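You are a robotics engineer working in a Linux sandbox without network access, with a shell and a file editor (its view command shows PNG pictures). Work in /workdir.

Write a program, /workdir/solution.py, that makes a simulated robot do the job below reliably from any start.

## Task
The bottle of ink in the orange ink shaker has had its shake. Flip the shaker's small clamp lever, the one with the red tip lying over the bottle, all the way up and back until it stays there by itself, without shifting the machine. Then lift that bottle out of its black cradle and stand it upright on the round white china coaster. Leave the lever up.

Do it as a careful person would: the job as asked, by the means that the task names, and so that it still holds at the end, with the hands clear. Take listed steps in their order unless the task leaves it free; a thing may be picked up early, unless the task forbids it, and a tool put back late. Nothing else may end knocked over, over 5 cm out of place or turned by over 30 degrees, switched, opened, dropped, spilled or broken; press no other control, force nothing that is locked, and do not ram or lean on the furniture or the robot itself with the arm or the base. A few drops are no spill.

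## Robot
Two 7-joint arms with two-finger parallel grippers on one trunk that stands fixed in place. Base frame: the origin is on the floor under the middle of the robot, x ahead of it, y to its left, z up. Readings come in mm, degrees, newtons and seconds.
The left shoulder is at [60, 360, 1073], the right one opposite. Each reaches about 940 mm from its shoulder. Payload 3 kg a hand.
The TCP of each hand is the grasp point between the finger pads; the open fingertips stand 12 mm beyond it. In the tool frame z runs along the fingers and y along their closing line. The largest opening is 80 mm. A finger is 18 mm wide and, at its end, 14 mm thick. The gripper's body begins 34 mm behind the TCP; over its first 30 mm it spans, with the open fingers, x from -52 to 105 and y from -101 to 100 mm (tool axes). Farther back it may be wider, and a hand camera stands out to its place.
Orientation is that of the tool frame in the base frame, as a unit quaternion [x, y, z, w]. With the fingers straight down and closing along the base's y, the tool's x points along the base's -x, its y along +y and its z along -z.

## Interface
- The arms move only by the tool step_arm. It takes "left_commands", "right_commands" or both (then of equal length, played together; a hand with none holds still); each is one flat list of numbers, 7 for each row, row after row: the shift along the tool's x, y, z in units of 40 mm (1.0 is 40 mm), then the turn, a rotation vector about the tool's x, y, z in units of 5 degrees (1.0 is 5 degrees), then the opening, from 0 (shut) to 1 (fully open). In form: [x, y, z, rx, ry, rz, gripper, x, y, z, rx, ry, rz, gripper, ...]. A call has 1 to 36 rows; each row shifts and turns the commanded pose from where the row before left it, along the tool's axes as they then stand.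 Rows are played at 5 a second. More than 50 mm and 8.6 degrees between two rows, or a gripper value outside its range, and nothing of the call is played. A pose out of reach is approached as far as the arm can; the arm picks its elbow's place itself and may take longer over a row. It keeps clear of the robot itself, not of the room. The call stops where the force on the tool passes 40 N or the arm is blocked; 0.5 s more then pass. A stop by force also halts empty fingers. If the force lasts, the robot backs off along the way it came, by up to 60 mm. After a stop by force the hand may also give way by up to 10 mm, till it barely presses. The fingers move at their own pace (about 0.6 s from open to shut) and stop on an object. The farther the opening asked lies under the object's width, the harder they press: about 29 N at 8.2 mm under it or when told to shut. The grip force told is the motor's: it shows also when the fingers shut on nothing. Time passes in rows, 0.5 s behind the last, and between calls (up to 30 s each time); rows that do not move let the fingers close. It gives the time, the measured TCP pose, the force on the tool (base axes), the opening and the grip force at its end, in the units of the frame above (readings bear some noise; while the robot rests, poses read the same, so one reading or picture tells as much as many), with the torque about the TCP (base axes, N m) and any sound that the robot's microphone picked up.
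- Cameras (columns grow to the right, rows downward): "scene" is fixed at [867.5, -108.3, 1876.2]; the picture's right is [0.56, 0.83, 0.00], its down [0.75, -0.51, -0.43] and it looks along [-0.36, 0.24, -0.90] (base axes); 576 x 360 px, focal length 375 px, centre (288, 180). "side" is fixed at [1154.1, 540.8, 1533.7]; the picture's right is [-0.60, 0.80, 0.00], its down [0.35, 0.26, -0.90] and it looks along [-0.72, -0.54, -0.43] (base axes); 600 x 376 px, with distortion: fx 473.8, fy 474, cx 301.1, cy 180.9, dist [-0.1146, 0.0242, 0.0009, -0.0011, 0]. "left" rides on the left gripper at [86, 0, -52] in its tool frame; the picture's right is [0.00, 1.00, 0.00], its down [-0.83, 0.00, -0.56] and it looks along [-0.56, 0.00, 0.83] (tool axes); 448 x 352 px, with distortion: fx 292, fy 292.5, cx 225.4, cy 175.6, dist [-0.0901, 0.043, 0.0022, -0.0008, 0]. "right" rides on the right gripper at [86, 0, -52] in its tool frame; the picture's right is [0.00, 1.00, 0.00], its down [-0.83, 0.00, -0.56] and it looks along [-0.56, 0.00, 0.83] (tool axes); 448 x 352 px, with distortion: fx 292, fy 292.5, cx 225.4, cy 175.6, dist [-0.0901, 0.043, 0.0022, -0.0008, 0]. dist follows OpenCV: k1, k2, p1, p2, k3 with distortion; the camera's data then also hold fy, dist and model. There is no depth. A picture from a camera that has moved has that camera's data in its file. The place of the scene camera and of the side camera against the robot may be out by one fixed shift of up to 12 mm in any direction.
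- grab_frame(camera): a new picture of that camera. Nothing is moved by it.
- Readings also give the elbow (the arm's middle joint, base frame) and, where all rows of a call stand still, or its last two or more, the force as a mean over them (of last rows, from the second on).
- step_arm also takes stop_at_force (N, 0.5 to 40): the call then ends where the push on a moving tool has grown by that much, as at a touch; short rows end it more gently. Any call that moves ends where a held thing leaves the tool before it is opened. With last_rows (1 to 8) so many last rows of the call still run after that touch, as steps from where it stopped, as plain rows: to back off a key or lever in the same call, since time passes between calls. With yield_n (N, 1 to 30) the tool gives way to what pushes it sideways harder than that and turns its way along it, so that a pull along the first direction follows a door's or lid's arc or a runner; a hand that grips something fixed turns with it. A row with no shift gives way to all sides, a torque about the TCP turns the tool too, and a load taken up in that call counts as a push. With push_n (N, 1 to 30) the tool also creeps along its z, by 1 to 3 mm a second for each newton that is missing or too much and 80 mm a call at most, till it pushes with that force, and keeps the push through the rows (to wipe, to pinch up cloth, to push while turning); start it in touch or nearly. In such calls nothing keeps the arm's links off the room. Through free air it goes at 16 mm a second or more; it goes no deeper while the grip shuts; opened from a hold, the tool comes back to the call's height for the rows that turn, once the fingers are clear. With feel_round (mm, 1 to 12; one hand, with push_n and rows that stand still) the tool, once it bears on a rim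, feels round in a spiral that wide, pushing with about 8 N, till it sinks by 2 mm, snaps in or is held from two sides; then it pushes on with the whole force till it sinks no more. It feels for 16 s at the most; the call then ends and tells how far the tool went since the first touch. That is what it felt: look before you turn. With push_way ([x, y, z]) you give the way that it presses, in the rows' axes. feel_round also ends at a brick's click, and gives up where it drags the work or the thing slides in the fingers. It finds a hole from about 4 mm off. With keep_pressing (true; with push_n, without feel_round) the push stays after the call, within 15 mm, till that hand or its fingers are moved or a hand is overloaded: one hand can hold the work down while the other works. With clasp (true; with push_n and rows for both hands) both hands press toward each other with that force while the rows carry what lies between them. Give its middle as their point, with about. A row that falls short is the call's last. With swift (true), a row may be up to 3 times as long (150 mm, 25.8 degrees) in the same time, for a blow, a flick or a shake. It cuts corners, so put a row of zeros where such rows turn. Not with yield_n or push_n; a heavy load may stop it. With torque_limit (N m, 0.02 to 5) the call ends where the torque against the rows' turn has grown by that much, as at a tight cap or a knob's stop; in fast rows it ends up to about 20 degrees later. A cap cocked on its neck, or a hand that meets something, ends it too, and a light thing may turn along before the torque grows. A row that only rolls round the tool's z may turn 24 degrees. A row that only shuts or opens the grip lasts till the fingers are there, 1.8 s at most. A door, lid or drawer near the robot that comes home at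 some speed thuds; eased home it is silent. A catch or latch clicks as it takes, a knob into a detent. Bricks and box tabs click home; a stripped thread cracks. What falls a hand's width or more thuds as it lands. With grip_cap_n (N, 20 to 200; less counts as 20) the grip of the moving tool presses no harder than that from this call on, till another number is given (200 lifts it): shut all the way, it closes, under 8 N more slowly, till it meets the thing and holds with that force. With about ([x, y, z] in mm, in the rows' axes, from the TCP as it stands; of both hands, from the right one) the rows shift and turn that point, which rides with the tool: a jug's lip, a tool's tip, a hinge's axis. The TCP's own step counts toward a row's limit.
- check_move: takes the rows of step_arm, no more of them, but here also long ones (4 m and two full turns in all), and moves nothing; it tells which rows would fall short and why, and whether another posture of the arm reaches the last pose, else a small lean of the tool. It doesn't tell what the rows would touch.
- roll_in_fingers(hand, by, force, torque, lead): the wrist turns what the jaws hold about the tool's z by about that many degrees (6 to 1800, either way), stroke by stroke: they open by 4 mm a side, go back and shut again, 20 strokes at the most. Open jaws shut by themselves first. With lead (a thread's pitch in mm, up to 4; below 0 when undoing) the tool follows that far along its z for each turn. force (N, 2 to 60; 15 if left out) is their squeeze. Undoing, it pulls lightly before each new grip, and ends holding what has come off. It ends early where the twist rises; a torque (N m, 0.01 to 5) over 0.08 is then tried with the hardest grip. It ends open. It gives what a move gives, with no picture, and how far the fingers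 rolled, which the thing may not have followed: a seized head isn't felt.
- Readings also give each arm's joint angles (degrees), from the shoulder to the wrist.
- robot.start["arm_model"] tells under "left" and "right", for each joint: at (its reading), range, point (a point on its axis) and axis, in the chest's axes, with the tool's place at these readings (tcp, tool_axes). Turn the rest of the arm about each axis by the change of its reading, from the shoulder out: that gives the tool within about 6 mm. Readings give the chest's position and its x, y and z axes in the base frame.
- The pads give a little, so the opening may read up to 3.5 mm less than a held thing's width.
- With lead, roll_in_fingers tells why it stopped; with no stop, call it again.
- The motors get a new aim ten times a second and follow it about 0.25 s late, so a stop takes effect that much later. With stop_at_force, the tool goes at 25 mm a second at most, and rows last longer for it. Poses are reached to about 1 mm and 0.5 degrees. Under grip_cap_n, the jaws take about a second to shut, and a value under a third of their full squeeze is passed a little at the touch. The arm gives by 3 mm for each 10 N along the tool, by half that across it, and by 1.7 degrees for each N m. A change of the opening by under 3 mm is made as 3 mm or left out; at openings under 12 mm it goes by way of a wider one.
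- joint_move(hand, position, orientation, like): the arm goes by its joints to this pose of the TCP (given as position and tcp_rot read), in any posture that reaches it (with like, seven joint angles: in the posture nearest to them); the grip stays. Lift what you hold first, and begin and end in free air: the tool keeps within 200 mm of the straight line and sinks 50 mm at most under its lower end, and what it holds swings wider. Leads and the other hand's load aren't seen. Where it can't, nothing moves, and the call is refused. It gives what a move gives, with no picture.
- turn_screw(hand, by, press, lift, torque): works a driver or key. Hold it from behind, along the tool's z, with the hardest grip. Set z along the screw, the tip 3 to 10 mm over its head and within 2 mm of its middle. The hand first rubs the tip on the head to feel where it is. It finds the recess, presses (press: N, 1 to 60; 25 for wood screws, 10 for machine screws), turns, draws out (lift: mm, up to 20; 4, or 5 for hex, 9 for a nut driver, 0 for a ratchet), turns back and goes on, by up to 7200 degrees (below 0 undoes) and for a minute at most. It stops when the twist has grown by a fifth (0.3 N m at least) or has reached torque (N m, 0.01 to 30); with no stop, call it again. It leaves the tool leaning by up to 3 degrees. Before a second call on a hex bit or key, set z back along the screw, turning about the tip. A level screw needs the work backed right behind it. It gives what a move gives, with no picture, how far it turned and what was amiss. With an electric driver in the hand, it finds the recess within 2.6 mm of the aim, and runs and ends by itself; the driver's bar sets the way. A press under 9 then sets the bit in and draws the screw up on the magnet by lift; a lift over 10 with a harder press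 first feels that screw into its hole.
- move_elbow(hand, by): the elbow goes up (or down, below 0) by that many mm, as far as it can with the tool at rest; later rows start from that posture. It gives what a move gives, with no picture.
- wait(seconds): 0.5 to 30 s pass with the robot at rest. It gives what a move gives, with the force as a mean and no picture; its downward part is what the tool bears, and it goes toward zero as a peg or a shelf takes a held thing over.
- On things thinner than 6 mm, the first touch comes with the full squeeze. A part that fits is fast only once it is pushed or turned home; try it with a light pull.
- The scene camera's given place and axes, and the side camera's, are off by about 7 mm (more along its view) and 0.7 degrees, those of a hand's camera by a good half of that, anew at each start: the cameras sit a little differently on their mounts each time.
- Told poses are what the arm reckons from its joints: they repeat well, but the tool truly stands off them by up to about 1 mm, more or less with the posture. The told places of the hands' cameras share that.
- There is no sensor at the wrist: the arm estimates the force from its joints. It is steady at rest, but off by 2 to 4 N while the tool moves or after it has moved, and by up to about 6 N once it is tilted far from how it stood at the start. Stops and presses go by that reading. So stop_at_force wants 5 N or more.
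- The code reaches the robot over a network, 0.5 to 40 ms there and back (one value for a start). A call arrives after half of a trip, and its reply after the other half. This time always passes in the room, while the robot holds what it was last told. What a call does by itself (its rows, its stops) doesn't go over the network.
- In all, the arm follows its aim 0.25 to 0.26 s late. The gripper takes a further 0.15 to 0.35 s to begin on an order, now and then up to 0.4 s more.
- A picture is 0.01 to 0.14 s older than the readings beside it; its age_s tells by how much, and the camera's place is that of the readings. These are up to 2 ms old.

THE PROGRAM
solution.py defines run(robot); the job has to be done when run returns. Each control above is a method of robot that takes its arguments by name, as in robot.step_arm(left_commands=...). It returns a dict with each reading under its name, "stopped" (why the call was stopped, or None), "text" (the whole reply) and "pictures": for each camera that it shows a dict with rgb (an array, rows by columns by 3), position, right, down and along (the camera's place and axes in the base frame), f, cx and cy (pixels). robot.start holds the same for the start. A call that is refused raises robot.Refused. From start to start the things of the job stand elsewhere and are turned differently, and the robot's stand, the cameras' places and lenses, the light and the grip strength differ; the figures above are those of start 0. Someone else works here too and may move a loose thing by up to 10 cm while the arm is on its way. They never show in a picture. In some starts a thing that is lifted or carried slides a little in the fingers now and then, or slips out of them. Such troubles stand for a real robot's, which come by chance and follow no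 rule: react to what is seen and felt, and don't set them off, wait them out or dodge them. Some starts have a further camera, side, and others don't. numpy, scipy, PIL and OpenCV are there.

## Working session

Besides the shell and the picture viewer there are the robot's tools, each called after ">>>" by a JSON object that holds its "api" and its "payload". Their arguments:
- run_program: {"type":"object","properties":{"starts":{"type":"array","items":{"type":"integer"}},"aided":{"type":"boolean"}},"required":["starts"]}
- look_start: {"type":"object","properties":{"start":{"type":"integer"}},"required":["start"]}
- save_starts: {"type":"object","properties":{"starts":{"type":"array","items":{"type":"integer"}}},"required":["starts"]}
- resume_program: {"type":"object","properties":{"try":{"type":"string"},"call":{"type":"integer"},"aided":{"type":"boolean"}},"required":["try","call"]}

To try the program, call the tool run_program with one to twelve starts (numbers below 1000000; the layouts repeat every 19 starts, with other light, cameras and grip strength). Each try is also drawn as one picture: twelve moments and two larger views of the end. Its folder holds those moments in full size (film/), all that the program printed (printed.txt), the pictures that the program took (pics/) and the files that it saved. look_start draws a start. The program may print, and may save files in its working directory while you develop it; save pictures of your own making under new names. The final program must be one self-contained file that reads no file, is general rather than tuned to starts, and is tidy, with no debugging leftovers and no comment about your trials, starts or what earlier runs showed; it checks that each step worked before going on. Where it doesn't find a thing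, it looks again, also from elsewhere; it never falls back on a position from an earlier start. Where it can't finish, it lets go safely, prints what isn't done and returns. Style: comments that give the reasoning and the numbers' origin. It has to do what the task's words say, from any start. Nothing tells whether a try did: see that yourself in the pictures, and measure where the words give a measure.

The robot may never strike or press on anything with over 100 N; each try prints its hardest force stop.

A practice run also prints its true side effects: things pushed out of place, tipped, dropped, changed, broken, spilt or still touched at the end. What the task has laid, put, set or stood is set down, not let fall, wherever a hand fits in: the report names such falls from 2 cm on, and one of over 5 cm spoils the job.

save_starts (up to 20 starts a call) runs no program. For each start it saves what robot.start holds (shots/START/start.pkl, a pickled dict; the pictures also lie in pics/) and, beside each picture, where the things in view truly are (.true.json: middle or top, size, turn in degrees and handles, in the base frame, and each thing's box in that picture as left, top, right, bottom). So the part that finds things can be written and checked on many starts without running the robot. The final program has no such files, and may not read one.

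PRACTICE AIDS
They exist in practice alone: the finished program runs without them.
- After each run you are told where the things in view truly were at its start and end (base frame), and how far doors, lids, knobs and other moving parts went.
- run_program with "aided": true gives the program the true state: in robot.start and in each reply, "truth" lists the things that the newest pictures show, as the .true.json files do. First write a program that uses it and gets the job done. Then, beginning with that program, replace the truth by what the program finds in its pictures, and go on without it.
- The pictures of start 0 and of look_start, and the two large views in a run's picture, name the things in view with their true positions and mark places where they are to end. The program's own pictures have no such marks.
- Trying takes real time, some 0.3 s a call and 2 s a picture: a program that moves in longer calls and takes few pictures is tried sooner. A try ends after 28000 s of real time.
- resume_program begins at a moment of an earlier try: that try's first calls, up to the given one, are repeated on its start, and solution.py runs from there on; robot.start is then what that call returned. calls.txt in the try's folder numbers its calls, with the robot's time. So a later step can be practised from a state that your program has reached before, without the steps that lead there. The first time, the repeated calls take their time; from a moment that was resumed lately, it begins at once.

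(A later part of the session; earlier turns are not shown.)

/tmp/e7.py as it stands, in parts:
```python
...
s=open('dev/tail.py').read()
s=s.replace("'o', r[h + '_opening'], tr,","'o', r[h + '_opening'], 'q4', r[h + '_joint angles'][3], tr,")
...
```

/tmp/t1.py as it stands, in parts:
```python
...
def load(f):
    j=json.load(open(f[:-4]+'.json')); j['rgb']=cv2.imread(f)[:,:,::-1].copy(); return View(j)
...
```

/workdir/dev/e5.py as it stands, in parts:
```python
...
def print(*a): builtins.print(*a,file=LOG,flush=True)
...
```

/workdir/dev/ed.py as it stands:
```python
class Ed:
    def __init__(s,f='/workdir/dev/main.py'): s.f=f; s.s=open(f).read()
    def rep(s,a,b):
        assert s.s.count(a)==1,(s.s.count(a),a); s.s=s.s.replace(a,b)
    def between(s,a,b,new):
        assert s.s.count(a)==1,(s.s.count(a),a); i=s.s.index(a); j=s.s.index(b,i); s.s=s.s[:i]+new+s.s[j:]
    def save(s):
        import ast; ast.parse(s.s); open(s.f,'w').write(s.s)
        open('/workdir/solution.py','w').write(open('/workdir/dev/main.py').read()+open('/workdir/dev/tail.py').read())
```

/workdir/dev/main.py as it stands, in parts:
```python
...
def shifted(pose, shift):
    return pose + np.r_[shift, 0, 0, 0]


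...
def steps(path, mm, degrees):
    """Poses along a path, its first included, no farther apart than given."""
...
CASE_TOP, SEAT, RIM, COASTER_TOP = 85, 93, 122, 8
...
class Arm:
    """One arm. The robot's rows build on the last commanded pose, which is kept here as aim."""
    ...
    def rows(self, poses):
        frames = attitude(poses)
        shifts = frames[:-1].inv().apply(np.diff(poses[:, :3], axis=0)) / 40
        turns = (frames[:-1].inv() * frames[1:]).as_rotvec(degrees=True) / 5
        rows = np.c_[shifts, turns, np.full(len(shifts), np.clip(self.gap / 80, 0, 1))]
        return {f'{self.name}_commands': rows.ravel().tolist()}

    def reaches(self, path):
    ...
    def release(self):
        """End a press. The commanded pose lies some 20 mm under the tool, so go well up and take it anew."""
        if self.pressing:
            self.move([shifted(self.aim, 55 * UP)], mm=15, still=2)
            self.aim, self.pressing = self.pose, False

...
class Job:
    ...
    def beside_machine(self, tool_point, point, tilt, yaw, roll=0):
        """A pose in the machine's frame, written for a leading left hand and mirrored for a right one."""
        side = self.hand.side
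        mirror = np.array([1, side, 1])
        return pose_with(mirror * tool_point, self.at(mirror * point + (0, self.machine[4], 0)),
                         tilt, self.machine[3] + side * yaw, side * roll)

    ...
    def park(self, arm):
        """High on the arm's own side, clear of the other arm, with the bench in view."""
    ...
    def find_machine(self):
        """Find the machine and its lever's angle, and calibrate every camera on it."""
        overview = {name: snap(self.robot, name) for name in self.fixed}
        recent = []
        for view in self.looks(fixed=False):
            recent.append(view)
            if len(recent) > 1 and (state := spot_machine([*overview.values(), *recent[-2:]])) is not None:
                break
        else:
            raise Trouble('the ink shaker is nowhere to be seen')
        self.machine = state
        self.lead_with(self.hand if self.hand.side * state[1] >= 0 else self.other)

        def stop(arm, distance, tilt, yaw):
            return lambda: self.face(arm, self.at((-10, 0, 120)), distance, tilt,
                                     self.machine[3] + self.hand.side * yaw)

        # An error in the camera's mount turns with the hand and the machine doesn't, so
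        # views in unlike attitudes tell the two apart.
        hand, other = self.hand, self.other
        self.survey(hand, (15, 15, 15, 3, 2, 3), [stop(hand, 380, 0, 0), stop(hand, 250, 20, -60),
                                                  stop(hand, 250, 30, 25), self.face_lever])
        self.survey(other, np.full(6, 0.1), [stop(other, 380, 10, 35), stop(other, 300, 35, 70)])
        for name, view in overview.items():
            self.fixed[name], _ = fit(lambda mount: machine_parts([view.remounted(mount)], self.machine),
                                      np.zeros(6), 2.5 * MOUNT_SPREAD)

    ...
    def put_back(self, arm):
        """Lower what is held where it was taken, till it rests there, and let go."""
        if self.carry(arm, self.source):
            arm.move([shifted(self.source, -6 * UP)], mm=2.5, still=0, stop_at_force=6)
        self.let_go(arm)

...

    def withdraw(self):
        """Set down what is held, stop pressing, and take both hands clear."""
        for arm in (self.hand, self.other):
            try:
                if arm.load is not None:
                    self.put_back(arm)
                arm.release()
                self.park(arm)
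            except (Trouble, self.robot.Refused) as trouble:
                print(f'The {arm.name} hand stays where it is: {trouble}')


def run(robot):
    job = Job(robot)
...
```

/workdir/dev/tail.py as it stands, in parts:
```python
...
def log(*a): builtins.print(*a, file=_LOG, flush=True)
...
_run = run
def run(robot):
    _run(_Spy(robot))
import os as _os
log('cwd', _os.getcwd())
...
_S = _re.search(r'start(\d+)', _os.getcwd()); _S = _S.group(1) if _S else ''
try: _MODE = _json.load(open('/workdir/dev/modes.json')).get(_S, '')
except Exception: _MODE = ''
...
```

View /workdir/runs/021_start207/film.png

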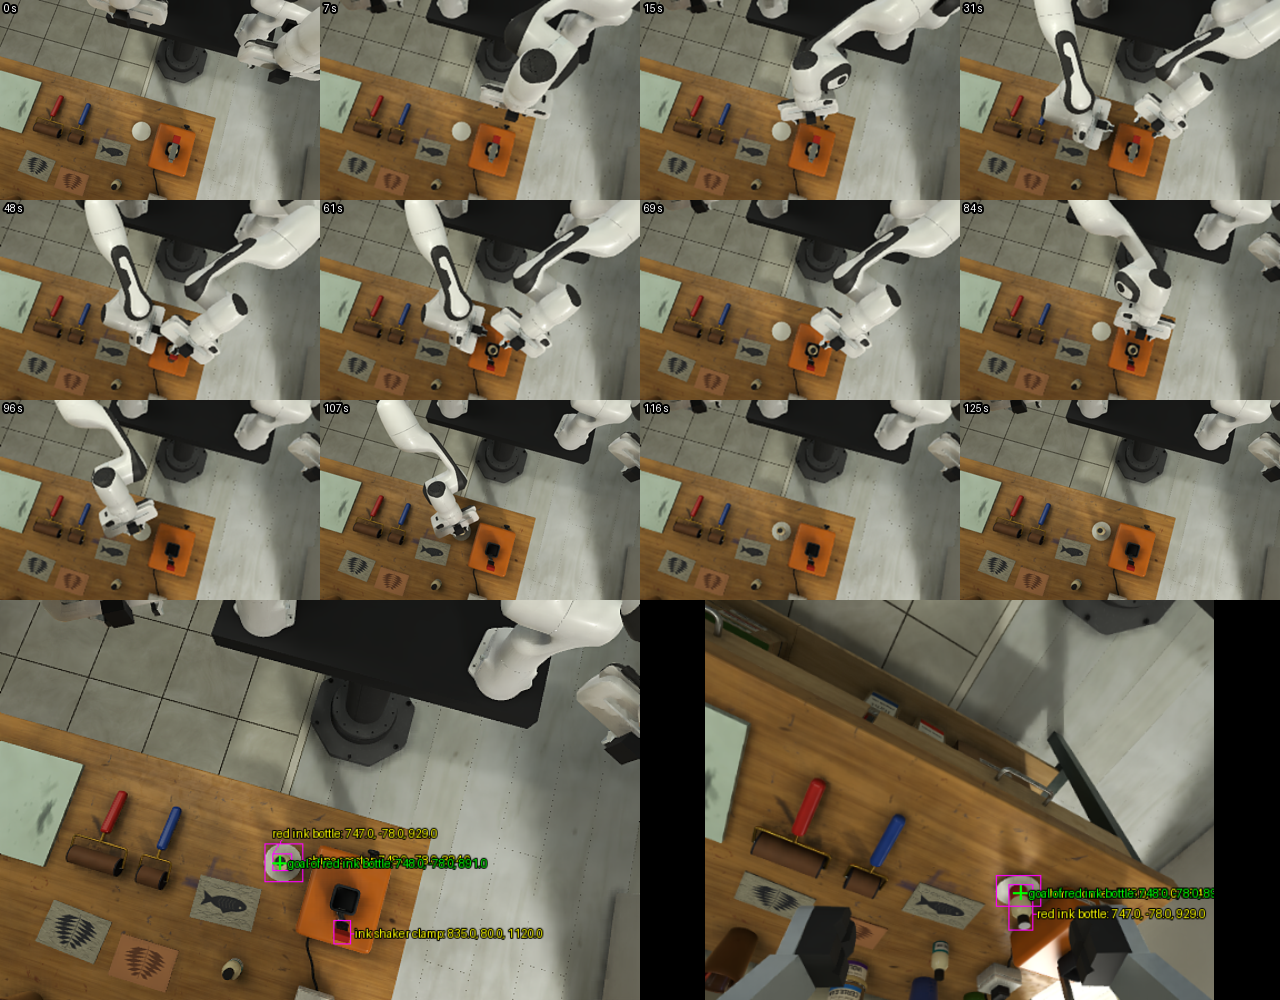

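>>> {"api": "run_program", "payload": {"starts": [210,211,212,213,214,215,216,217,218,219,220,221]}}

```text
start 210: the program ran to its end; ended at 114 s after 88 calls; force stops 0; side effects: none; picture: runs/022_start210/film.png
truly, at the start (base frame, mm): ink shaker clamp middle [718.0, 130.0, 1065.0], turned to -2.5 degrees (shut -100.0, open 0.0); red ink bottle middle [736.0, 130.0, 1014.0], turned 90.0 degrees; china coaster middle [568.0, -285.0, 884.0], turned 2.0 degrees; blue brayer middle [728.0, -310.0, 900.0], turned -90.0 degrees; ink shaker power switch middle [621.0, 170.0, 923.0], turned to 0.0 degrees (shut 0.0, open 90.0); ink shaker cradle middle [749.0, 130.0, 992.0], slid to -0.0 (shut -6.0, open 6.0)
truly, at the end (base frame, mm): ink shaker clamp middle [786.0, 130.0, 1120.0], turned to -100.0 degrees (shut -100.0, open 0.0); red ink bottle middle [568.0, -285.0, 929.0], turned 38.0 degrees; china coaster middle [568.0, -285.0, 884.0], turned 2.0 degrees
truly, parts that move: ink shaker clamp turns from -100 (shut) to 0 (open) degrees: -2.5 at the start, -100 to -2.5 on the way, -100 at the end; ink shaker power switch turns from 0 (shut) to 90 (open) degrees: 0 at the start, 0 to 0 on the way, 0 at the end; ink shaker cradle slides from -6 (shut) to 6 (open) mm: -0 at the start, -0 to 0.4 on the way, -0 at the end; inking bench left drawer slides from 0 (shut) to 360 (open) mm: 0 at the start, 0 to 0 on the way, 0 at the end; blue brayer roller turns from 0 (shut) to 360 (open) degrees: -0.6 at the start, -0.6 to -0.6 on the way, -0.6 at the end; red brayer roller turns from 0 (shut) to 360 (open) degrees: -0.6 at the start, -0.6 to -0.6 on the way, -0.6 at the end
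The lever is up and the bottle stands on the coaster.

start 211: the program ran to its end; ended at 112 s after 88 calls; force stops 0; side effects: none; picture: runs/022_start211/film.png
truly, at the start (base frame, mm): ink shaker clamp middle [768.0, 80.0, 1065.0], turned to -2.5 degrees (shut -100.0, open 0.0); red ink bottle middle [786.0, 80.0, 1014.0], turned 90.0 degrees; china coaster middle [664.0, -121.0, 884.0], turned -109.0 degrees
truly, at the end (base frame, mm): ink shaker clamp middle [836.0, 80.0, 1120.0], turned to -100.0 degrees (shut -100.0, open 0.0); red ink bottle middle [662.0, -121.0, 929.0], turned 72.0 degrees; china coaster middle [664.0, -121.0, 884.0], turned -109.0 degrees
truly, parts that move: ink shaker clamp turns from -100 (shut) to 0 (open) degrees: -2.5 at the start, -100 to -2.5 on the way, -100 at the end; ink shaker cradle slides from -6 (shut) to 6 (open) mm: -0 at the start, -0.3 to 0.1 on the way, -0 at the end; ink shaker power switch turns from 0 (shut) to 90 (open) degrees: 0 at the start, 0 to 0 on the way, 0 at the end; inking bench left drawer slides from 0 (shut) to 360 (open) mm: 0 at the start, 0 to 0 on the way, 0 at the end; blue brayer roller turns from 0 (shut) to 360 (open) degrees: -0.6 at the start, -0.6 to -0.6 on the way, -0.6 at the end; red brayer roller turns from 0 (shut) to 360 (open) degrees: -0.6 at the start, -0.6 to -0.6 on the way, -0.6 at the end
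The lever is up and the bottle stands on the coaster.

start 212: the program ran to its end; ended at 113 s after 90 calls; force stops 0; side effects: none; picture: runs/022_start212/film.png
truly, at the start (base frame, mm): ink shaker clamp middle [718.0, 80.0, 1065.0], turned to -2.5 degrees (shut -100.0, open 0.0); red ink bottle middle [736.0, 80.0, 1014.0], turned 90.0 degrees; china coaster middle [662.0, -106.0, 884.0], turned 78.0 degrees; ink shaker power switch middle [621.0, 120.0, 923.0], turned to 0.0 degrees (shut 0.0, open 90.0)
truly, at the end (base frame, mm): ink shaker clamp middle [786.0, 80.0, 1120.0], turned to -100.0 degrees (shut -100.0, open 0.0); red ink bottle middle [660.0, -106.0, 929.0], turned 102.0 degrees; china coaster middle [662.0, -106.0, 884.0], turned 78.0 degrees
truly, parts that move: ink shaker clamp turns from -100 (shut) to 0 (open) degrees: -2.5 at the start, -100 to -2.5 on the way, -100 at the end; ink shaker power switch turns from 0 (shut) to 90 (open) degrees: 0 at the start, 0 to 0 on the way, 0 at the end; ink shaker cradle slides from -6 (shut) to 6 (open) mm: -0 at the start, -0 to 0.5 on the way, -0 at the end; inking bench left drawer slides from 0 (shut) to 360 (open) mm: 0 at the start, 0 to 0 on the way, 0 at the end; blue brayer roller turns from 0 (shut) to 360 (open) degrees: -0.6 at the start, -0.6 to -0.6 on the way, -0.6 at the end; red brayer roller turns from 0 (shut) to 360 (open) degrees: -0.6 at the start, -0.6 to -0.6 on the way, -0.6 at the end
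The lever is up and the bottle stands on the coaster.

start 213: the program ran to its end; ended at 116 s after 89 calls; force stops 0; side effects: none; picture: runs/022_start213/film.png
truly, at the start (base frame, mm): ink shaker clamp middle [718.0, 130.0, 1065.0], turned to -2.5 degrees (shut -100.0, open 0.0); red ink bottle middle [736.0, 130.0, 1014.0], turned 90.0 degrees; china coaster middle [600.0, -46.0, 884.0], turned 56.0 degrees; ink shaker power switch middle [621.0, 170.0, 923.0], turned to 0.0 degrees (shut 0.0, open 90.0)
truly, at the end (base frame, mm): ink shaker clamp middle [786.0, 130.0, 1120.0], turned to -100.0 degrees (shut -100.0, open 0.0); red ink bottle middle [598.0, -45.0, 929.0], turned 74.0 degrees; china coaster middle [600.0, -46.0, 884.0], turned 56.0 degrees
truly, parts that move: ink shaker clamp turns from -100 (shut) to 0 (open) degrees: -2.5 at the start, -100 to -2.5 on the way, -100 at the end; ink shaker power switch turns from 0 (shut) to 90 (open) degrees: 0 at the start, 0 to 0 on the way, 0 at the end; ink shaker cradle slides from -6 (shut) to 6 (open) mm: -0 at the start, -0.1 to -0 on the way, -0 at the end; inking bench left drawer slides from 0 (shut) to 360 (open) mm: 0 at the start, 0 to 0 on the way, 0 at the end; blue brayer roller turns from 0 (shut) to 360 (open) degrees: -0.6 at the start, -0.6 to -0.6 on the way, -0.6 at the end
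The lever is up and the bottle stands on the coaster.

start 214: the program ran to its end; ended at 132 s after 104 calls; force stops 0; side effects: none; picture: runs/022_start214/film.png
truly, at the start (base frame, mm): ink shaker clamp middle [718.0, 130.0, 1065.0], turned to -2.5 degrees (shut -100.0, open 0.0); red ink bottle middle [736.0, 130.0, 1014.0], turned 90.0 degrees; china coaster middle [686.0, -188.0, 884.0], turned 84.0 degrees; ink shaker power switch middle [621.0, 170.0, 923.0], turned to 0.0 degrees (shut 0.0, open 90.0); ink shaker cradle middle [749.0, 130.0, 992.0], slid to -0.0 (shut -6.0, open 6.0)
truly, at the end (base frame, mm): ink shaker clamp middle [786.0, 130.0, 1120.0], turned to -100.0 degrees (shut -100.0, open 0.0); red ink bottle middle [686.0, -188.0, 929.0], turned 49.0 degrees; china coaster middle [686.0, -188.0, 884.0], turned 84.0 degrees
truly, parts that move: ink shaker clamp turns from -100 (shut) to 0 (open) degrees: -2.5 at the start, -100 to -2.5 on the way, -100 at the end; ink shaker power switch turns from 0 (shut) to 90 (open) degrees: 0 at the start, 0 to 0 on the way, 0 at the end; ink shaker cradle slides from -6 (shut) to 6 (open) mm: -0 at the start, -0.2 to -0 on the way, -0 at the end; inking bench left drawer slides from 0 (shut) to 360 (open) mm: 0 at the start, 0 to 0 on the way, 0 at the end; blue brayer roller turns from 0 (shut) to 360 (open) degrees: -0.6 at the start, -0.6 to -0.6 on the way, -0.6 at the end; red brayer roller turns from 0 (shut) to 360 (open) degrees: -0.6 at the start, -0.6 to -0.6 on the way, -0.6 at the end
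The lever is up and the bottle stands on the coaster.

start 215: the program ran to its end; ended at 112 s after 86 calls; force stops 0; side effects: none; picture: runs/022_start215/film.png
truly, at the start (base frame, mm): ink shaker clamp middle [718.0, 130.0, 1065.0], turned to -2.5 degrees (shut -100.0, open 0.0); red ink bottle middle [736.0, 130.0, 1014.0], turned 90.0 degrees; china coaster middle [591.0, -107.0, 884.0], turned 65.0 degrees; ink shaker power switch middle [621.0, 170.0, 923.0], turned to 0.0 degrees (shut 0.0, open 90.0); ink shaker cradle middle [749.0, 130.0, 992.0], slid to -0.0 (shut -6.0, open 6.0)
truly, at the end (base frame, mm): ink shaker clamp middle [786.0, 130.0, 1120.0], turned to -100.0 degrees (shut -100.0, open 0.0); red ink bottle middle [590.0, -107.0, 929.0], turned 49.0 degrees; china coaster middle [591.0, -107.0, 884.0], turned 65.0 degrees
truly, parts that move: ink shaker clamp turns from -100 (shut) to 0 (open) degrees: -2.5 at the start, -100 to -2.5 on the way, -100 at the end; ink shaker power switch turns from 0 (shut) to 90 (open) degrees: 0 at the start, 0 to 0 on the way, 0 at the end; ink shaker cradle slides from -6 (shut) to 6 (open) mm: -0 at the start, -0 to 0.4 on the way, -0 at the end; inking bench left drawer slides from 0 (shut) to 360 (open) mm: 0 at the start, 0 to 0 on the way, 0 at the end; blue brayer roller turns from 0 (shut) to 360 (open) degrees: -0.6 at the start, -0.6 to -0.6 on the way, -0.6 at the end; red brayer roller turns from 0 (shut) to 360 (open) degrees: -0.6 at the start, -0.6 to -0.6 on the way, -0.6 at the end
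The lever is up and the bottle stands on the coaster.

start 216: the program ran to its end; ended at 115 s after 91 calls; force stops 0; side effects: none; picture: runs/022_start216/film.png
truly, at the start (base frame, mm): ink shaker clamp middle [718.0, 130.0, 1065.0], turned to -2.5 degrees (shut -100.0, open 0.0); red ink bottle middle [736.0, 130.0, 1014.0], turned 90.0 degrees; china coaster middle [633.0, -80.0, 884.0], turned 136.0 degrees; ink shaker cradle middle [749.0, 130.0, 992.0], slid to -0.0 (shut -6.0, open 6.0); ink shaker power switch middle [621.0, 170.0, 923.0], turned to 0.0 degrees (shut 0.0, open 90.0)
truly, at the end (base frame, mm): ink shaker clamp middle [786.0, 130.0, 1120.0], turned to -100.0 degrees (shut -100.0, open 0.0); red ink bottle middle [632.0, -81.0, 929.0], turned 63.0 degrees; china coaster middle [633.0, -80.0, 884.0], turned 136.0 degrees
truly, parts that move: ink shaker clamp turns from -100 (shut) to 0 (open) degrees: -2.5 at the start, -100 to -2.5 on the way, -100 at the end; ink shaker cradle slides from -6 (shut) to 6 (open) mm: -0 at the start, -0.1 to -0 on the way, -0 at the end; ink shaker power switch turns from 0 (shut) to 90 (open) degrees: 0 at the start, 0 to 0 on the way, 0 at the end; inking bench left drawer slides from 0 (shut) to 360 (open) mm: 0 at the start, 0 to 0 on the way, 0 at the end; blue brayer roller turns from 0 (shut) to 360 (open) degrees: -0.6 at the start, -0.6 to -0.6 on the way, -0.6 at the end; red brayer roller turns from 0 (shut) to 360 (open) degrees: -0.6 at the start, -0.6 to -0.6 on the way, -0.6 at the end
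The lever is up and the bottle stands on the coaster.

start 217: the program ran to its end; ended at 139 s after 109 calls; force stops 0; side effects: none; picture: runs/022_start217/film.png
truly, at the start (base frame, mm): ink shaker clamp middle [718.0, 180.0, 1065.0], turned to -2.5 degrees (shut -100.0, open 0.0); red ink bottle middle [736.0, 180.0, 1014.0], turned 90.0 degrees; china coaster middle [613.0, -84.0, 884.0], turned -149.0 degrees
truly, at the end (base frame, mm): ink shaker clamp middle [785.0, 180.0, 1120.0], turned to -100.0 degrees (shut -100.0, open 0.0); red ink bottle middle [613.0, -83.0, 929.0], turned 51.0 degrees; china coaster middle [613.0, -84.0, 884.0], turned -149.0 degrees; ink shaker power switch middle [621.0, 220.0, 923.0], turned to 0.0 degrees (shut 0.0, open 90.0)
truly, parts that move: ink shaker clamp turns from -100 (shut) to 0 (open) degrees: -2.5 at the start, -100 to -2.5 on the way, -100 at the end; ink shaker cradle slides from -6 (shut) to 6 (open) mm: -0 at the start, -0 to 0.5 on the way, 0 at the end; ink shaker power switch turns from 0 (shut) to 90 (open) degrees: 0 at the start, 0 to 0 on the way, 0 at the end; inking bench left drawer slides from 0 (shut) to 360 (open) mm: 0 at the start, 0 to 0 on the way, 0 at the end; blue brayer roller turns from 0 (shut) to 360 (open) degrees: -0.6 at the start, -0.6 to -0.6 on the way, -0.6 at the end; red brayer roller turns from 0 (shut) to 360 (open) degrees: -0.6 at the start, -0.6 to -0.6 on the way, -0.6 at the end
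Held up: the right hand cannot reach.
The left hand stays where it is: the left hand cannot get clear
The lever is up and the bottle stands on the coaster.

start 218: the program ran to its end; ended at 118 s after 91 calls; force stops 0; side effects: none; picture: runs/022_start218/film.png
truly, at the start (base frame, mm): ink shaker clamp middle [718.0, 130.0, 1065.0], turned to -2.5 degrees (shut -100.0, open 0.0); red ink bottle middle [736.0, 130.0, 1014.0], turned 90.0 degrees; china coaster middle [660.0, -195.0, 884.0], turned 150.0 degrees
truly, at the end (base frame, mm): ink shaker clamp middle [786.0, 130.0, 1120.0], turned to -100.0 degrees (shut -100.0, open 0.0); red ink bottle middle [658.0, -196.0, 929.0], turned 47.0 degrees; china coaster middle [660.0, -195.0, 884.0], turned 150.0 degrees
truly, parts that move: ink shaker clamp turns from -100 (shut) to 0 (open) degrees: -2.5 at the start, -100 to -2.5 on the way, -100 at the end; ink shaker cradle slides from -6 (shut) to 6 (open) mm: -0 at the start, -0.1 to -0 on the way, -0 at the end; ink shaker power switch turns from 0 (shut) to 90 (open) degrees: 0 at the start, 0 to 0 on the way, 0 at the end; inking bench left drawer slides from 0 (shut) to 360 (open) mm: 0 at the start, 0 to 0 on the way, 0 at the end; blue brayer roller turns from 0 (shut) to 360 (open) degrees: -0.6 at the start, -0.6 to -0.6 on the way, -0.6 at the end; red brayer roller turns from 0 (shut) to 360 (open) degrees: -0.6 at the start, -0.6 to -0.6 on the way, -0.6 at the end
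The lever is up and the bottle stands on the coaster.

start 219: the program ran to its end; ended at 114 s after 89 calls; force stops 0; side effects: none; picture: runs/022_start219/film.png
truly, at the start (base frame, mm): ink shaker clamp middle [768.0, 130.0, 1065.0], turned to -2.5 degrees (shut -100.0, open 0.0); red ink bottle middle [786.0, 130.0, 1014.0], turned 90.0 degrees; china coaster middle [719.0, -136.0, 884.0], turned -156.0 degrees
truly, at the end (base frame, mm): ink shaker clamp middle [836.0, 130.0, 1120.0], turned to -100.0 degrees (shut -100.0, open 0.0); red ink bottle middle [718.0, -135.0, 929.0], turned 53.0 degrees; china coaster middle [719.0, -136.0, 884.0], turned -156.0 degrees
truly, parts that move: ink shaker clamp turns from -100 (shut) to 0 (open) degrees: -2.5 at the start, -100 to -2.5 on the way, -100 at the end; ink shaker cradle slides from -6 (shut) to 6 (open) mm: -0 at the start, -0.3 to 0.1 on the way, -0 at the end; ink shaker power switch turns from 0 (shut) to 90 (open) degrees: 0 at the start, 0 to 0 on the way, 0 at the end; inking bench left drawer slides from 0 (shut) to 360 (open) mm: 0 at the start, 0 to 0 on the way, 0 at the end; blue brayer roller turns from 0 (shut) to 360 (open) degrees: -0.6 at the start, -0.6 to -0.6 on the way, -0.6 at the end; red brayer roller turns from 0 (shut) to 360 (open) degrees: -0.6 at the start, -0.6 to -0.6 on the way, -0.6 at the end
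The lever is up and the bottle stands on the coaster.

start 220: the program ran to its end; ended at 113 s after 88 calls; force stops 0; side effects: none; picture: runs/022_start220/film.png
truly, at the start (base frame, mm): ink shaker clamp middle [718.0, 130.0, 1065.0], turned to -2.5 degrees (shut -100.0, open 0.0); red ink bottle middle [736.0, 130.0, 1014.0], turned 90.0 degrees; china coaster middle [712.0, -58.0, 884.0], turned 179.0 degrees; ink shaker cradle middle [749.0, 130.0, 992.0], slid to -0.0 (shut -6.0, open 6.0)
truly, at the end (base frame, mm): ink shaker clamp middle [786.0, 130.0, 1120.0], turned to -100.0 degrees (shut -100.0, open 0.0); red ink bottle middle [710.0, -58.0, 929.0], turned 108.0 degrees; china coaster middle [712.0, -58.0, 884.0], turned 179.0 degrees
truly, parts that move: ink shaker clamp turns from -100 (shut) to 0 (open) degrees: -2.5 at the start, -100 to -2.5 on the way, -100 at the end; ink shaker cradle slides from -6 (shut) to 6 (open) mm: -0 at the start, -0.2 to -0 on the way, -0 at the end; ink shaker power switch turns from 0 (shut) to 90 (open) degrees: 0 at the start, 0 to 0 on the way, 0 at the end; inking bench left drawer slides from 0 (shut) to 360 (open) mm: 0 at the start, 0 to 0 on the way, 0 at the end; blue brayer roller turns from 0 (shut) to 360 (open) degrees: -0.6 at the start, -0.6 to -0.6 on the way, -0.6 at the end; red brayer roller turns from 0 (shut) to 360 (open) degrees: -0.6 at the start, -0.6 to -0.6 on the way, -0.6 at the end
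The lever is up and the bottle stands on the coaster.

start 221: the program ran to its end; ended at 114 s after 89 calls; force stops 0; side effects: none; picture: runs/022_start221/film.png
truly, at the start (base frame, mm): ink shaker clamp middle [768.0, 180.0, 1065.0], turned to -2.5 degrees (shut -100.0, open 0.0); red ink bottle middle [786.0, 180.0, 1014.0], turned 90.0 degrees; china coaster middle [759.0, -90.0, 884.0], turned -136.0 degrees
truly, at the end (base frame, mm): ink shaker clamp middle [836.0, 180.0, 1120.0], turned to -100.0 degrees (shut -100.0, open 0.0); red ink bottle middle [757.0, -89.0, 929.0], turned 57.0 degrees; china coaster middle [759.0, -90.0, 884.0], turned -136.0 degrees
truly, parts that move: ink shaker clamp turns from -100 (shut) to 0 (open) degrees: -2.5 at the start, -100 to -2.5 on the way, -100 at the end; ink shaker cradle slides from -6 (shut) to 6 (open) mm: -0 at the start, -0 to -0 on the way, -0 at the end; ink shaker power switch turns from 0 (shut) to 90 (open) degrees: 0 at the start, 0 to 0 on the way, 0 at the end; inking bench left drawer slides from 0 (shut) to 360 (open) mm: 0 at the start, 0 to 0 on the way, 0 at the end; blue brayer roller turns from 0 (shut) to 360 (open) degrees: -0.6 at the start, -0.6 to -0.6 on the way, -0.6 at the end; red brayer roller turns from 0 (shut) to 360 (open) degrees: -0.6 at the start, -0.6 to -0.6 on the way, -0.6 at the end
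The lever is up and the bottle stands on the coaster.
```

```bash
cd /workdir; sed -n 1,60p runs/022_start217/log.txt | cut -c1-260; echo; grep -n "take\|put_back\|check_hold\|left the tool" runs/022_start214/log.txt | cut -c1-200 | head
```

```text
cwd /workdir/runs/022_start217
mode 
1    pic scene
2    pic side
3    pic left
4    pic right
  > spot_machine [730.02 180.48 880.01  -0.02  -0.03   3.  ] 
6 t4.5 r 16 [ 430.  -400.  1280.2] F [ 0.3 -0.9  0.8] o 80.1 q4 118.4    
8 t7.6 l 13 [ 634.7  180.1 1287.1] F [-0.5  0.5  0.3] o 80.1 q4 71.9    
9    pic left
11 t11.7 l 17 [ 682.8  251.4 1153.9] F [-1.1 -0.8  0.6] o 80.1 q4 103.0    
12    pic left
14 t16.1 l 19 [ 628.6  135.  1134.6] F [-1.  -0.4  1.4] o 80.1 q4 116.1    
15    pic left
17 t19.9 l 15 [ 637.3  206.2 1085. ] F [-0.3 -1.8 -0.6] o 80.1 q4 130.5    
18    pic left
  > survey None ([736.73 179.9  880.56  -0.39   0.34   2.33], [-0.17  1.7   2.13 -0.01 -0.15  0.17], [0.56 0.76 0.69 0.65 0.71 1.   0.37 0.6  0.99 0.3  0.6  0.95])
20 t25.0 r 24 [ 578.3   75.9 1242. ] F [ 0.7 -0.4 -0.9] o 80.1 q4 87.2   SHORT 
21    check left hand would fall short: row 1 (row 1: the arm would meet the other arm; short by 19.0 mm and 0.0 degrees; another posture of the arm reaches the last pose)
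22    check left hand would fall short: row 1, 2, 3 (row 1: the arm would meet the other arm; short by 19.0 mm and 0.0 degrees; another posture of the arm reaches the last pose)
23    check left hand would fall short: row 1 (row 1: the arm would meet the other arm; short by 19.0 mm and 0.0 degrees; another posture of the arm reaches the last pose)
24    check left hand would fall short: row 1 (row 1: the arm would meet the other arm; short by 19.0 mm and 0.0 degrees; another posture of the arm reaches the last pose)
26 t30.3 r 23 [ 427.9 -399.6 1278.8] F [0.9 1.1 0.4] o 80.1 q4 119.3    
27    pic scene
28    pic side
29    pic left
30    pic right
  > spot_machine [731.61 179.61 880.86   0.09  -0.04   2.42] 
32 t34.5 l 16 [ 636.7  179.9 1288. ] F [-0.1  0.5  1.1] o 80.1 q4 70.9    
33    pic left
35 t38.6 l 17 [ 682.8  251.6 1153.8] F [-0.3 -0.4  0.5] o 80.1 q4 102.8    
36    pic left
38 t43.0 l 19 [ 628.4  134.3 1135.1] F [-1.  -0.7  0.8] o 80.1 q4 115.8    
39    pic left
41 t46.7 l 15 [ 636.5  205.9 1084.9] F [-1.1 -1.6  0.2] o 80.1 q4 135.3    
42    pic left
  > survey None ([736.51 179.77 880.47  -0.38   0.37   2.3 ], [-0.25  1.38  1.98  0.02 -0.17  0.18], [0.61 0.74 0.68 0.65 0.71 1.   0.43 0.53 0.99 0.3  0.6  0.9 ])
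44 t52.3 r 24 [ 579.5   78.9 1240.9] F [0.5 0.8 0.2] o 80.1 q4 87.2    
45    pic right
47 t55.3 r 12 [ 669.3   25.2 1148.2] F [0.6 2.9 0.2] o 80.1 q4 96.2    
48    pic right
  > survey None ([736.51 179.77 880.47  -0.38   0.36   2.31], [-2.4   5.85  4.28  0.13  0.17  0.1 ], [0.5  0.76 0.94 0.49 0.64 1.  ])
50 t59.8 r 14 [ 674.4   66.7 1029.3] F [1.2 1.3 0.8] o 0.0 q4 94.6    
51 t61.5 r 6 [674.9 127.1 989.6] F [2.3 1.9 0.7] o 0.0 q4 87.3    
52 t64.0 r 14 [675.7 127.6 979.1] F [1.2 2.1 0.9] o 0.0 q4 87.1  stopped in row 10 (right hand): the force on the tool changed by as much as  
53 t65.7 r 6 [676.4 127.  979. ] F [ 0.2  2.3 22.2] o 0.0 q4 87.1    
54    pic left
  > recheck_machine 0.38 ([736.29 180.08 880.48  -0.11   0.12   2.37], [0.17 0.53 0.91])
56 t69.5 l 12 [ 674.8  179.2 1045.5] F [-1.1 -2.4 -0.4] o 0.0 q4 128.3    
57 t76.2 l 31 [ 730.3  179.1 1150.8] F [-9.  -1.3 -4.2] o 0.0 q4 116.1    
58 t77.9 l 6 [ 745.2  178.5 1154.6] F [-9.8 -0.3 -5.1] o 0.0 q4 113.3    
59 t79.4 l 5 [ 754.8  178.7 1155.3] F [-9.7 -1.2 -2.9] o 0.0 q4 111.5    
60 t80.8 l 4 [ 759.4  178.7 1155.3] F [-10.   -0.2  -3.7] o 0.0 q4 110.5    
61 t82.1 l 4 [ 763.7  179.1 1155.2] F [-10.3  -1.4  -3. ] o 0.0 q4 109.7    
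62 t83.2 l 3 [ 765.7  178.6 1155.1] F [-10.1  -1.1  -3.3] o 0.0 q4 109.3    
63 t84.3 l 3 [ 767.4  178.7 1155.1] F [-10.4  -0.6  -4.3] o 0.0 q4 108.9    
64 t85.5 l 3 [ 769.   178.6 1155. ] F [-11.7  -0.6  -4.6] o 0.0 q4 108.6    
65 t86.6 l 3 [ 769.9  178.7 1154.7] F [-15.3  -0.6  -4.6] o 0.0 q4 108.4    
66 t88.7 l 8 [ 699.4  204.4 1168.9] F [-0.4 -0.8  0.3] o 0.0 q4 119.4    
  > push_lever 103.00 

71:66 t86.5 l 11 [ 734.8  129.7 1061. ] F [ 1.6 -0.1 -3.1] o 21.4 q4 109.6  stopped in row 6 (left hand): the held thing left the tool; the commanded p  
76:  > check_hold True ([50.23  0.14 71.66], [-0.59 -0.   -0.81])
80:  > put_back None 
81:  > take False 
102:  > check_hold True ([28.52 -0.47 42.32], [-0.51  0.01 -0.86])
103:  > take True 
109:  > check_hold True ([31.86  0.24 44.06], [-0.53  0.   -0.85])
114:  > check_hold True ([32.05 -0.23 44.24], [-0.53  0.   -0.85])
121:  > check_hold True ([32.1   0.17 44.23], [-0.53  0.   -0.85])
126:  > check_hold True ([32.71  0.29 43.95], [-0.53  0.   -0.85])
```

View /workdir/runs/022_start217/film.png

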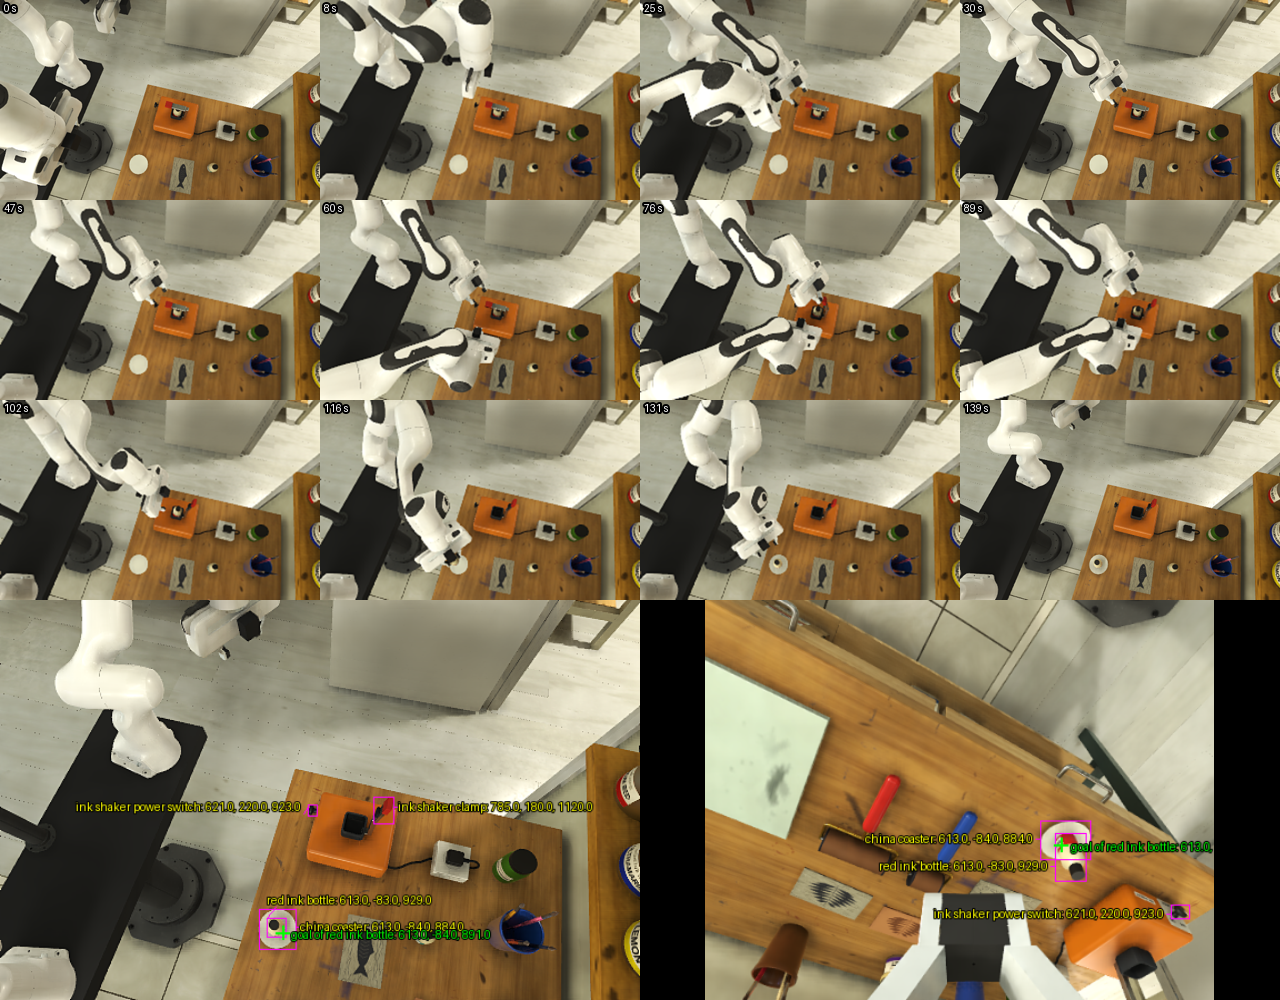

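```bash
cd /workdir; ls -d runs/*start2010; for d in runs/*start2010; do echo $d; grep -n "mode\|take\|put_back\|left the tool\|DROPPED" $d/log.txt | cut -c1-220; done
python - <<'E'
import sys; sys.path.insert(0,'dev')
from ed import Ed
e=Ed()
e.rep("[stop(other, 380, 10, 35), stop(other, 300, 35, 70)]","[stop(other, 380, 20, 50), stop(other, 300, 35, 70)]")
e.between("    def withdraw(self):","\n\ndef run(robot):",'''    def withdraw(self):
        """Set down what is held, stop pressing, and take both hands clear."""
        for last in (False, True):  # twice, as one arm may stand in the other's way
            for arm in (self.hand, self.other):
                try:
                    if arm.load is not None:
                        self.put_back(arm)
                    arm.release()
                    self.park(arm)
                except (Trouble, self.robot.Refused) as trouble:
                    if last:
                        print(f'The {arm.name} hand stays where it is: {trouble}.')
''')
open('dev/tail.py','a').write('''
if _MODE == 'margin':
    _re0 = Arm.reaches
    def _rch(s, path):
        r = _re0(s, path)
        if r:
            for d in (10, 20, 30, 45, 60):
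                t = s.robot._r.check_move(**s.rows(steps([s.aim, *[shifted(p, (0, -s.side * d, 0)) for p in path]], 400, 40)))['text']
                if 'meet' in t: log('MARGIN', s.name, d, path[-1], t[:130]); break
        return r
    Arm.reaches = _rch
    _hd = Job.hold_down
    def _h(s):
        a = s.other; _t = s.travel
        def tr(arm, goal):
            r = _t(arm, goal); arm.reaches([s.beside_machine((9, 0, 12), (-62, -48, CASE_TOP), 57, 90)]); return r
        s.travel = tr; _hd(s); s.travel = _t
    Job.hold_down = _h
''')
e.save()
import json
m=json.load(open('dev/modes.json'))
# layouts 10 (786,130) 11 (736,130) 12 (786,180) 13 (736,80) 8 (736,180) 17 (786,80)
for l in (10,11,12,13,8,17): m[str(19*160+l)]='margin'
json.dump(m,open('dev/modes.json','w')); print(m)
E
```

```text
runs/016_start2010
runs/016_start2010
2:mode mirror
80:  > take True 
82:74 t88.6 r 22 [ 717.2   73.4 1093. ] F [ 0.   2.8 -0.8] o 0.0 B [651.  11. 941.] t68 L-100.0 stopped in row 6 (right hand): the held thing left the tool; the commanded   
115:  > take True 
{'2000': 'drop 0.3', '2001': 'drop 0.7', '2005': 'moved -50 -60', '2013': 'drop 0.5', '2014': 'moved 20 -90', '2015': 'drop 0.15', '2016': 'drop 0.4', '2017': 'drop 0.8', '3050': 'margin', '3051': 'margin', '3052': 'margin', '3053': 'margin', '3048': 'margin', '3057': 'margin'}
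```

>>> {"api": "run_program", "payload": {"starts": [3048,3050,3051,3052,3053,3057]}}

```text
start 3048: the program ran to its end; ended at 108 s after 174 calls; force stops 0; side effects: none; picture: runs/023_start3048/film.png
truly, at the start (base frame, mm): ink shaker clamp middle [718.0, 180.0, 1065.0], turned to -2.5 degrees (shut -100.0, open 0.0); red ink bottle middle [736.0, 180.0, 1014.0], turned 90.0 degrees; china coaster middle [613.0, -84.0, 884.0], turned -149.0 degrees
truly, at the end (base frame, mm): ink shaker clamp middle [785.0, 180.0, 1120.0], turned to -100.0 degrees (shut -100.0, open 0.0); red ink bottle middle [613.0, -83.0, 929.0], turned 52.0 degrees; china coaster middle [613.0, -84.0, 884.0], turned -149.0 degrees; ink shaker power switch middle [621.0, 220.0, 923.0], turned to 0.0 degrees (shut 0.0, open 90.0)
truly, parts that move: ink shaker clamp turns from -100 (shut) to 0 (open) degrees: -2.5 at the start, -100 to -2.5 on the way, -100 at the end; ink shaker cradle slides from -6 (shut) to 6 (open) mm: -0 at the start, -0.1 to 0.2 on the way, -0 at the end; ink shaker power switch turns from 0 (shut) to 90 (open) degrees: 0 at the start, 0 to 0 on the way, 0 at the end; inking bench left drawer slides from 0 (shut) to 360 (open) mm: 0 at the start, 0 to 0 on the way, 0 at the end; blue brayer roller turns from 0 (shut) to 360 (open) degrees: -0.6 at the start, -0.6 to -0.6 on the way, -0.6 at the end; red brayer roller turns from 0 (shut) to 360 (open) degrees: -0.6 at the start, -0.6 to -0.6 on the way, -0.6 at the end
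The lever is up and the bottle stands on the coaster.

start 3050: the program ran to its end; ended at 112 s after 184 calls; force stops 0; side effects: none; picture: runs/023_start3050/film.png
truly, at the start (base frame, mm): ink shaker clamp middle [768.0, 130.0, 1065.0], turned to -2.5 degrees (shut -100.0, open 0.0); red ink bottle middle [786.0, 130.0, 1014.0], turned 90.0 degrees; china coaster middle [719.0, -136.0, 884.0], turned -156.0 degrees; ink shaker power switch middle [671.0, 170.0, 923.0], turned to 0.0 degrees (shut 0.0, open 90.0)
truly, at the end (base frame, mm): ink shaker clamp middle [836.0, 130.0, 1120.0], turned to -100.0 degrees (shut -100.0, open 0.0); red ink bottle middle [717.0, -136.0, 929.0], turned 53.0 degrees; china coaster middle [719.0, -136.0, 884.0], turned -156.0 degrees
truly, parts that move: ink shaker clamp turns from -100 (shut) to 0 (open) degrees: -2.5 at the start, -100 to -2.5 on the way, -100 at the end; ink shaker power switch turns from 0 (shut) to 90 (open) degrees: 0 at the start, 0 to 0 on the way, 0 at the end; ink shaker cradle slides from -6 (shut) to 6 (open) mm: -0 at the start, -0 to 0.3 on the way, 0 at the end; inking bench left drawer slides from 0 (shut) to 360 (open) mm: 0 at the start, 0 to 0 on the way, 0 at the end; blue brayer roller turns from 0 (shut) to 360 (open) degrees: -0.6 at the start, -0.6 to -0.6 on the way, -0.6 at the end; red brayer roller turns from 0 (shut) to 360 (open) degrees: -0.6 at the start, -0.6 to -0.6 on the way, -0.6 at the end
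The lever is up and the bottle stands on the coaster.

start 3051: the program ran to its end; ended at 107 s after 168 calls; force stops 0; side effects: none; picture: runs/023_start3051/film.png
truly, at the start (base frame, mm): ink shaker clamp middle [718.0, 130.0, 1065.0], turned to -2.5 degrees (shut -100.0, open 0.0); red ink bottle middle [736.0, 130.0, 1014.0], turned 90.0 degrees; china coaster middle [712.0, -58.0, 884.0], turned 179.0 degrees
truly, at the end (base frame, mm): ink shaker clamp middle [785.0, 130.0, 1120.0], turned to -100.0 degrees (shut -100.0, open 0.0); red ink bottle middle [711.0, -58.0, 929.0], turned 107.0 degrees; china coaster middle [712.0, -58.0, 884.0], turned 179.0 degrees
truly, parts that move: ink shaker clamp turns from -100 (shut) to 0 (open) degrees: -2.5 at the start, -100 to -2.5 on the way, -100 at the end; ink shaker cradle slides from -6 (shut) to 6 (open) mm: -0 at the start, -0.3 to 0.2 on the way, -0 at the end; ink shaker power switch turns from 0 (shut) to 90 (open) degrees: 0 at the start, 0 to 0 on the way, 0 at the end; inking bench left drawer slides from 0 (shut) to 360 (open) mm: 0 at the start, 0 to 0 on the way, 0 at the end; blue brayer roller turns from 0 (shut) to 360 (open) degrees: -0.6 at the start, -0.6 to -0.6 on the way, -0.6 at the end; red brayer roller turns from 0 (shut) to 360 (open) degrees: -0.6 at the start, -0.6 to -0.6 on the way, -0.6 at the end
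The lever is up and the bottle stands on the coaster.

start 3052: the program ran to its end; ended at 114 s after 185 calls; force stops 0; side effects: none; picture: runs/023_start3052/film.png
truly, at the start (base frame, mm): ink shaker clamp middle [768.0, 180.0, 1065.0], turned to -2.5 degrees (shut -100.0, open 0.0); red ink bottle middle [786.0, 180.0, 1014.0], turned 90.0 degrees; china coaster middle [759.0, -90.0, 884.0], turned -136.0 degrees; ink shaker cradle middle [799.0, 180.0, 992.0], slid to -0.0 (shut -6.0, open 6.0); ink shaker power switch middle [671.0, 220.0, 923.0], turned to 0.0 degrees (shut 0.0, open 90.0)
truly, at the end (base frame, mm): ink shaker clamp middle [835.0, 180.0, 1120.0], turned to -100.0 degrees (shut -100.0, open 0.0); red ink bottle middle [758.0, -88.0, 929.0], turned 57.0 degrees; china coaster middle [759.0, -90.0, 884.0], turned -136.0 degrees
truly, parts that move: ink shaker clamp turns from -100 (shut) to 0 (open) degrees: -2.5 at the start, -100 to -2.5 on the way, -100 at the end; ink shaker cradle slides from -6 (shut) to 6 (open) mm: -0 at the start, -0.2 to 0.3 on the way, -0 at the end; ink shaker power switch turns from 0 (shut) to 90 (open) degrees: 0 at the start, 0 to 0 on the way, 0 at the end; inking bench left drawer slides from 0 (shut) to 360 (open) mm: 0 at the start, 0 to 0 on the way, 0 at the end; blue brayer roller turns from 0 (shut) to 360 (open) degrees: -0.6 at the start, -0.6 to -0.6 on the way, -0.6 at the end; red brayer roller turns from 0 (shut) to 360 (open) degrees: -0.6 at the start, -0.6 to -0.6 on the way, -0.6 at the end
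The lever is up and the bottle stands on the coaster.

start 3053: the program ran to its end; ended at 119 s after 187 calls; force stops 0; side effects: none; picture: runs/023_start3053/film.png
truly, at the start (base frame, mm): ink shaker clamp middle [718.0, 80.0, 1065.0], turned to -2.5 degrees (shut -100.0, open 0.0); red ink bottle middle [736.0, 80.0, 1014.0], turned 90.0 degrees; china coaster middle [596.0, -167.0, 884.0], turned -104.0 degrees; ink shaker power switch middle [621.0, 120.0, 923.0], turned to 0.0 degrees (shut 0.0, open 90.0); ink shaker cradle middle [749.0, 80.0, 992.0], slid to -0.0 (shut -6.0, open 6.0)
truly, at the end (base frame, mm): ink shaker clamp middle [786.0, 80.0, 1120.0], turned to -100.0 degrees (shut -100.0, open 0.0); red ink bottle middle [595.0, -166.0, 929.0], turned 46.0 degrees; china coaster middle [596.0, -167.0, 884.0], turned -104.0 degrees
truly, parts that move: ink shaker clamp turns from -100 (shut) to 0 (open) degrees: -2.5 at the start, -100 to -2.5 on the way, -100 at the end; ink shaker power switch turns from 0 (shut) to 90 (open) degrees: 0 at the start, 0 to 0 on the way, 0 at the end; ink shaker cradle slides from -6 (shut) to 6 (open) mm: -0 at the start, -0 to -0 on the way, -0 at the end; inking bench left drawer slides from 0 (shut) to 360 (open) mm: 0 at the start, 0 to 0 on the way, 0 at the end; blue brayer roller turns from 0 (shut) to 360 (open) degrees: -0.6 at the start, -0.6 to -0.6 on the way, -0.6 at the end; red brayer roller turns from 0 (shut) to 360 (open) degrees: -0.6 at the start, -0.6 to -0.6 on the way, -0.6 at the end
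The lever is up and the bottle stands on the coaster.

start 3057: the program ran to its end; ended at 124 s after 227 calls; force stops 0; side effects: none; picture: runs/023_start3057/film.png
truly, at the start (base frame, mm): ink shaker clamp middle [768.0, 80.0, 1065.0], turned to -2.5 degrees (shut -100.0, open 0.0); red ink bottle middle [786.0, 80.0, 1014.0], turned 90.0 degrees; china coaster middle [748.0, -78.0, 884.0], turned 103.0 degrees; ink shaker cradle middle [799.0, 80.0, 992.0], slid to -0.0 (shut -6.0, open 6.0); ink shaker power switch middle [671.0, 120.0, 923.0], turned to 0.0 degrees (shut 0.0, open 90.0); ink shaker middle [786.0, 80.0, 922.0], turned -90.0 degrees
truly, at the end (base frame, mm): ink shaker clamp middle [836.0, 80.0, 1120.0], turned to -100.0 degrees (shut -100.0, open 0.0); red ink bottle middle [748.0, -77.0, 929.0], turned 122.0 degrees; china coaster middle [748.0, -78.0, 884.0], turned 104.0 degrees
truly, parts that move: ink shaker clamp turns from -100 (shut) to 0 (open) degrees: -2.5 at the start, -100 to -2.5 on the way, -100 at the end; ink shaker cradle slides from -6 (shut) to 6 (open) mm: -0 at the start, -0.1 to 0.4 on the way, 0 at the end; ink shaker power switch turns from 0 (shut) to 90 (open) degrees: 0 at the start, 0 to 0 on the way, 0 at the end; inking bench left drawer slides from 0 (shut) to 360 (open) mm: 0 at the start, 0 to 0 on the way, 0 at the end; blue brayer roller turns from 0 (shut) to 360 (open) degrees: -0.6 at the start, -0.6 to -0.6 on the way, -0.6 at the end; red brayer roller turns from 0 (shut) to 360 (open) degrees: -0.6 at the start, -0.6 to -0.6 on the way, -0.6 at the end
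The lever is up and the bottle stands on the coaster.
```

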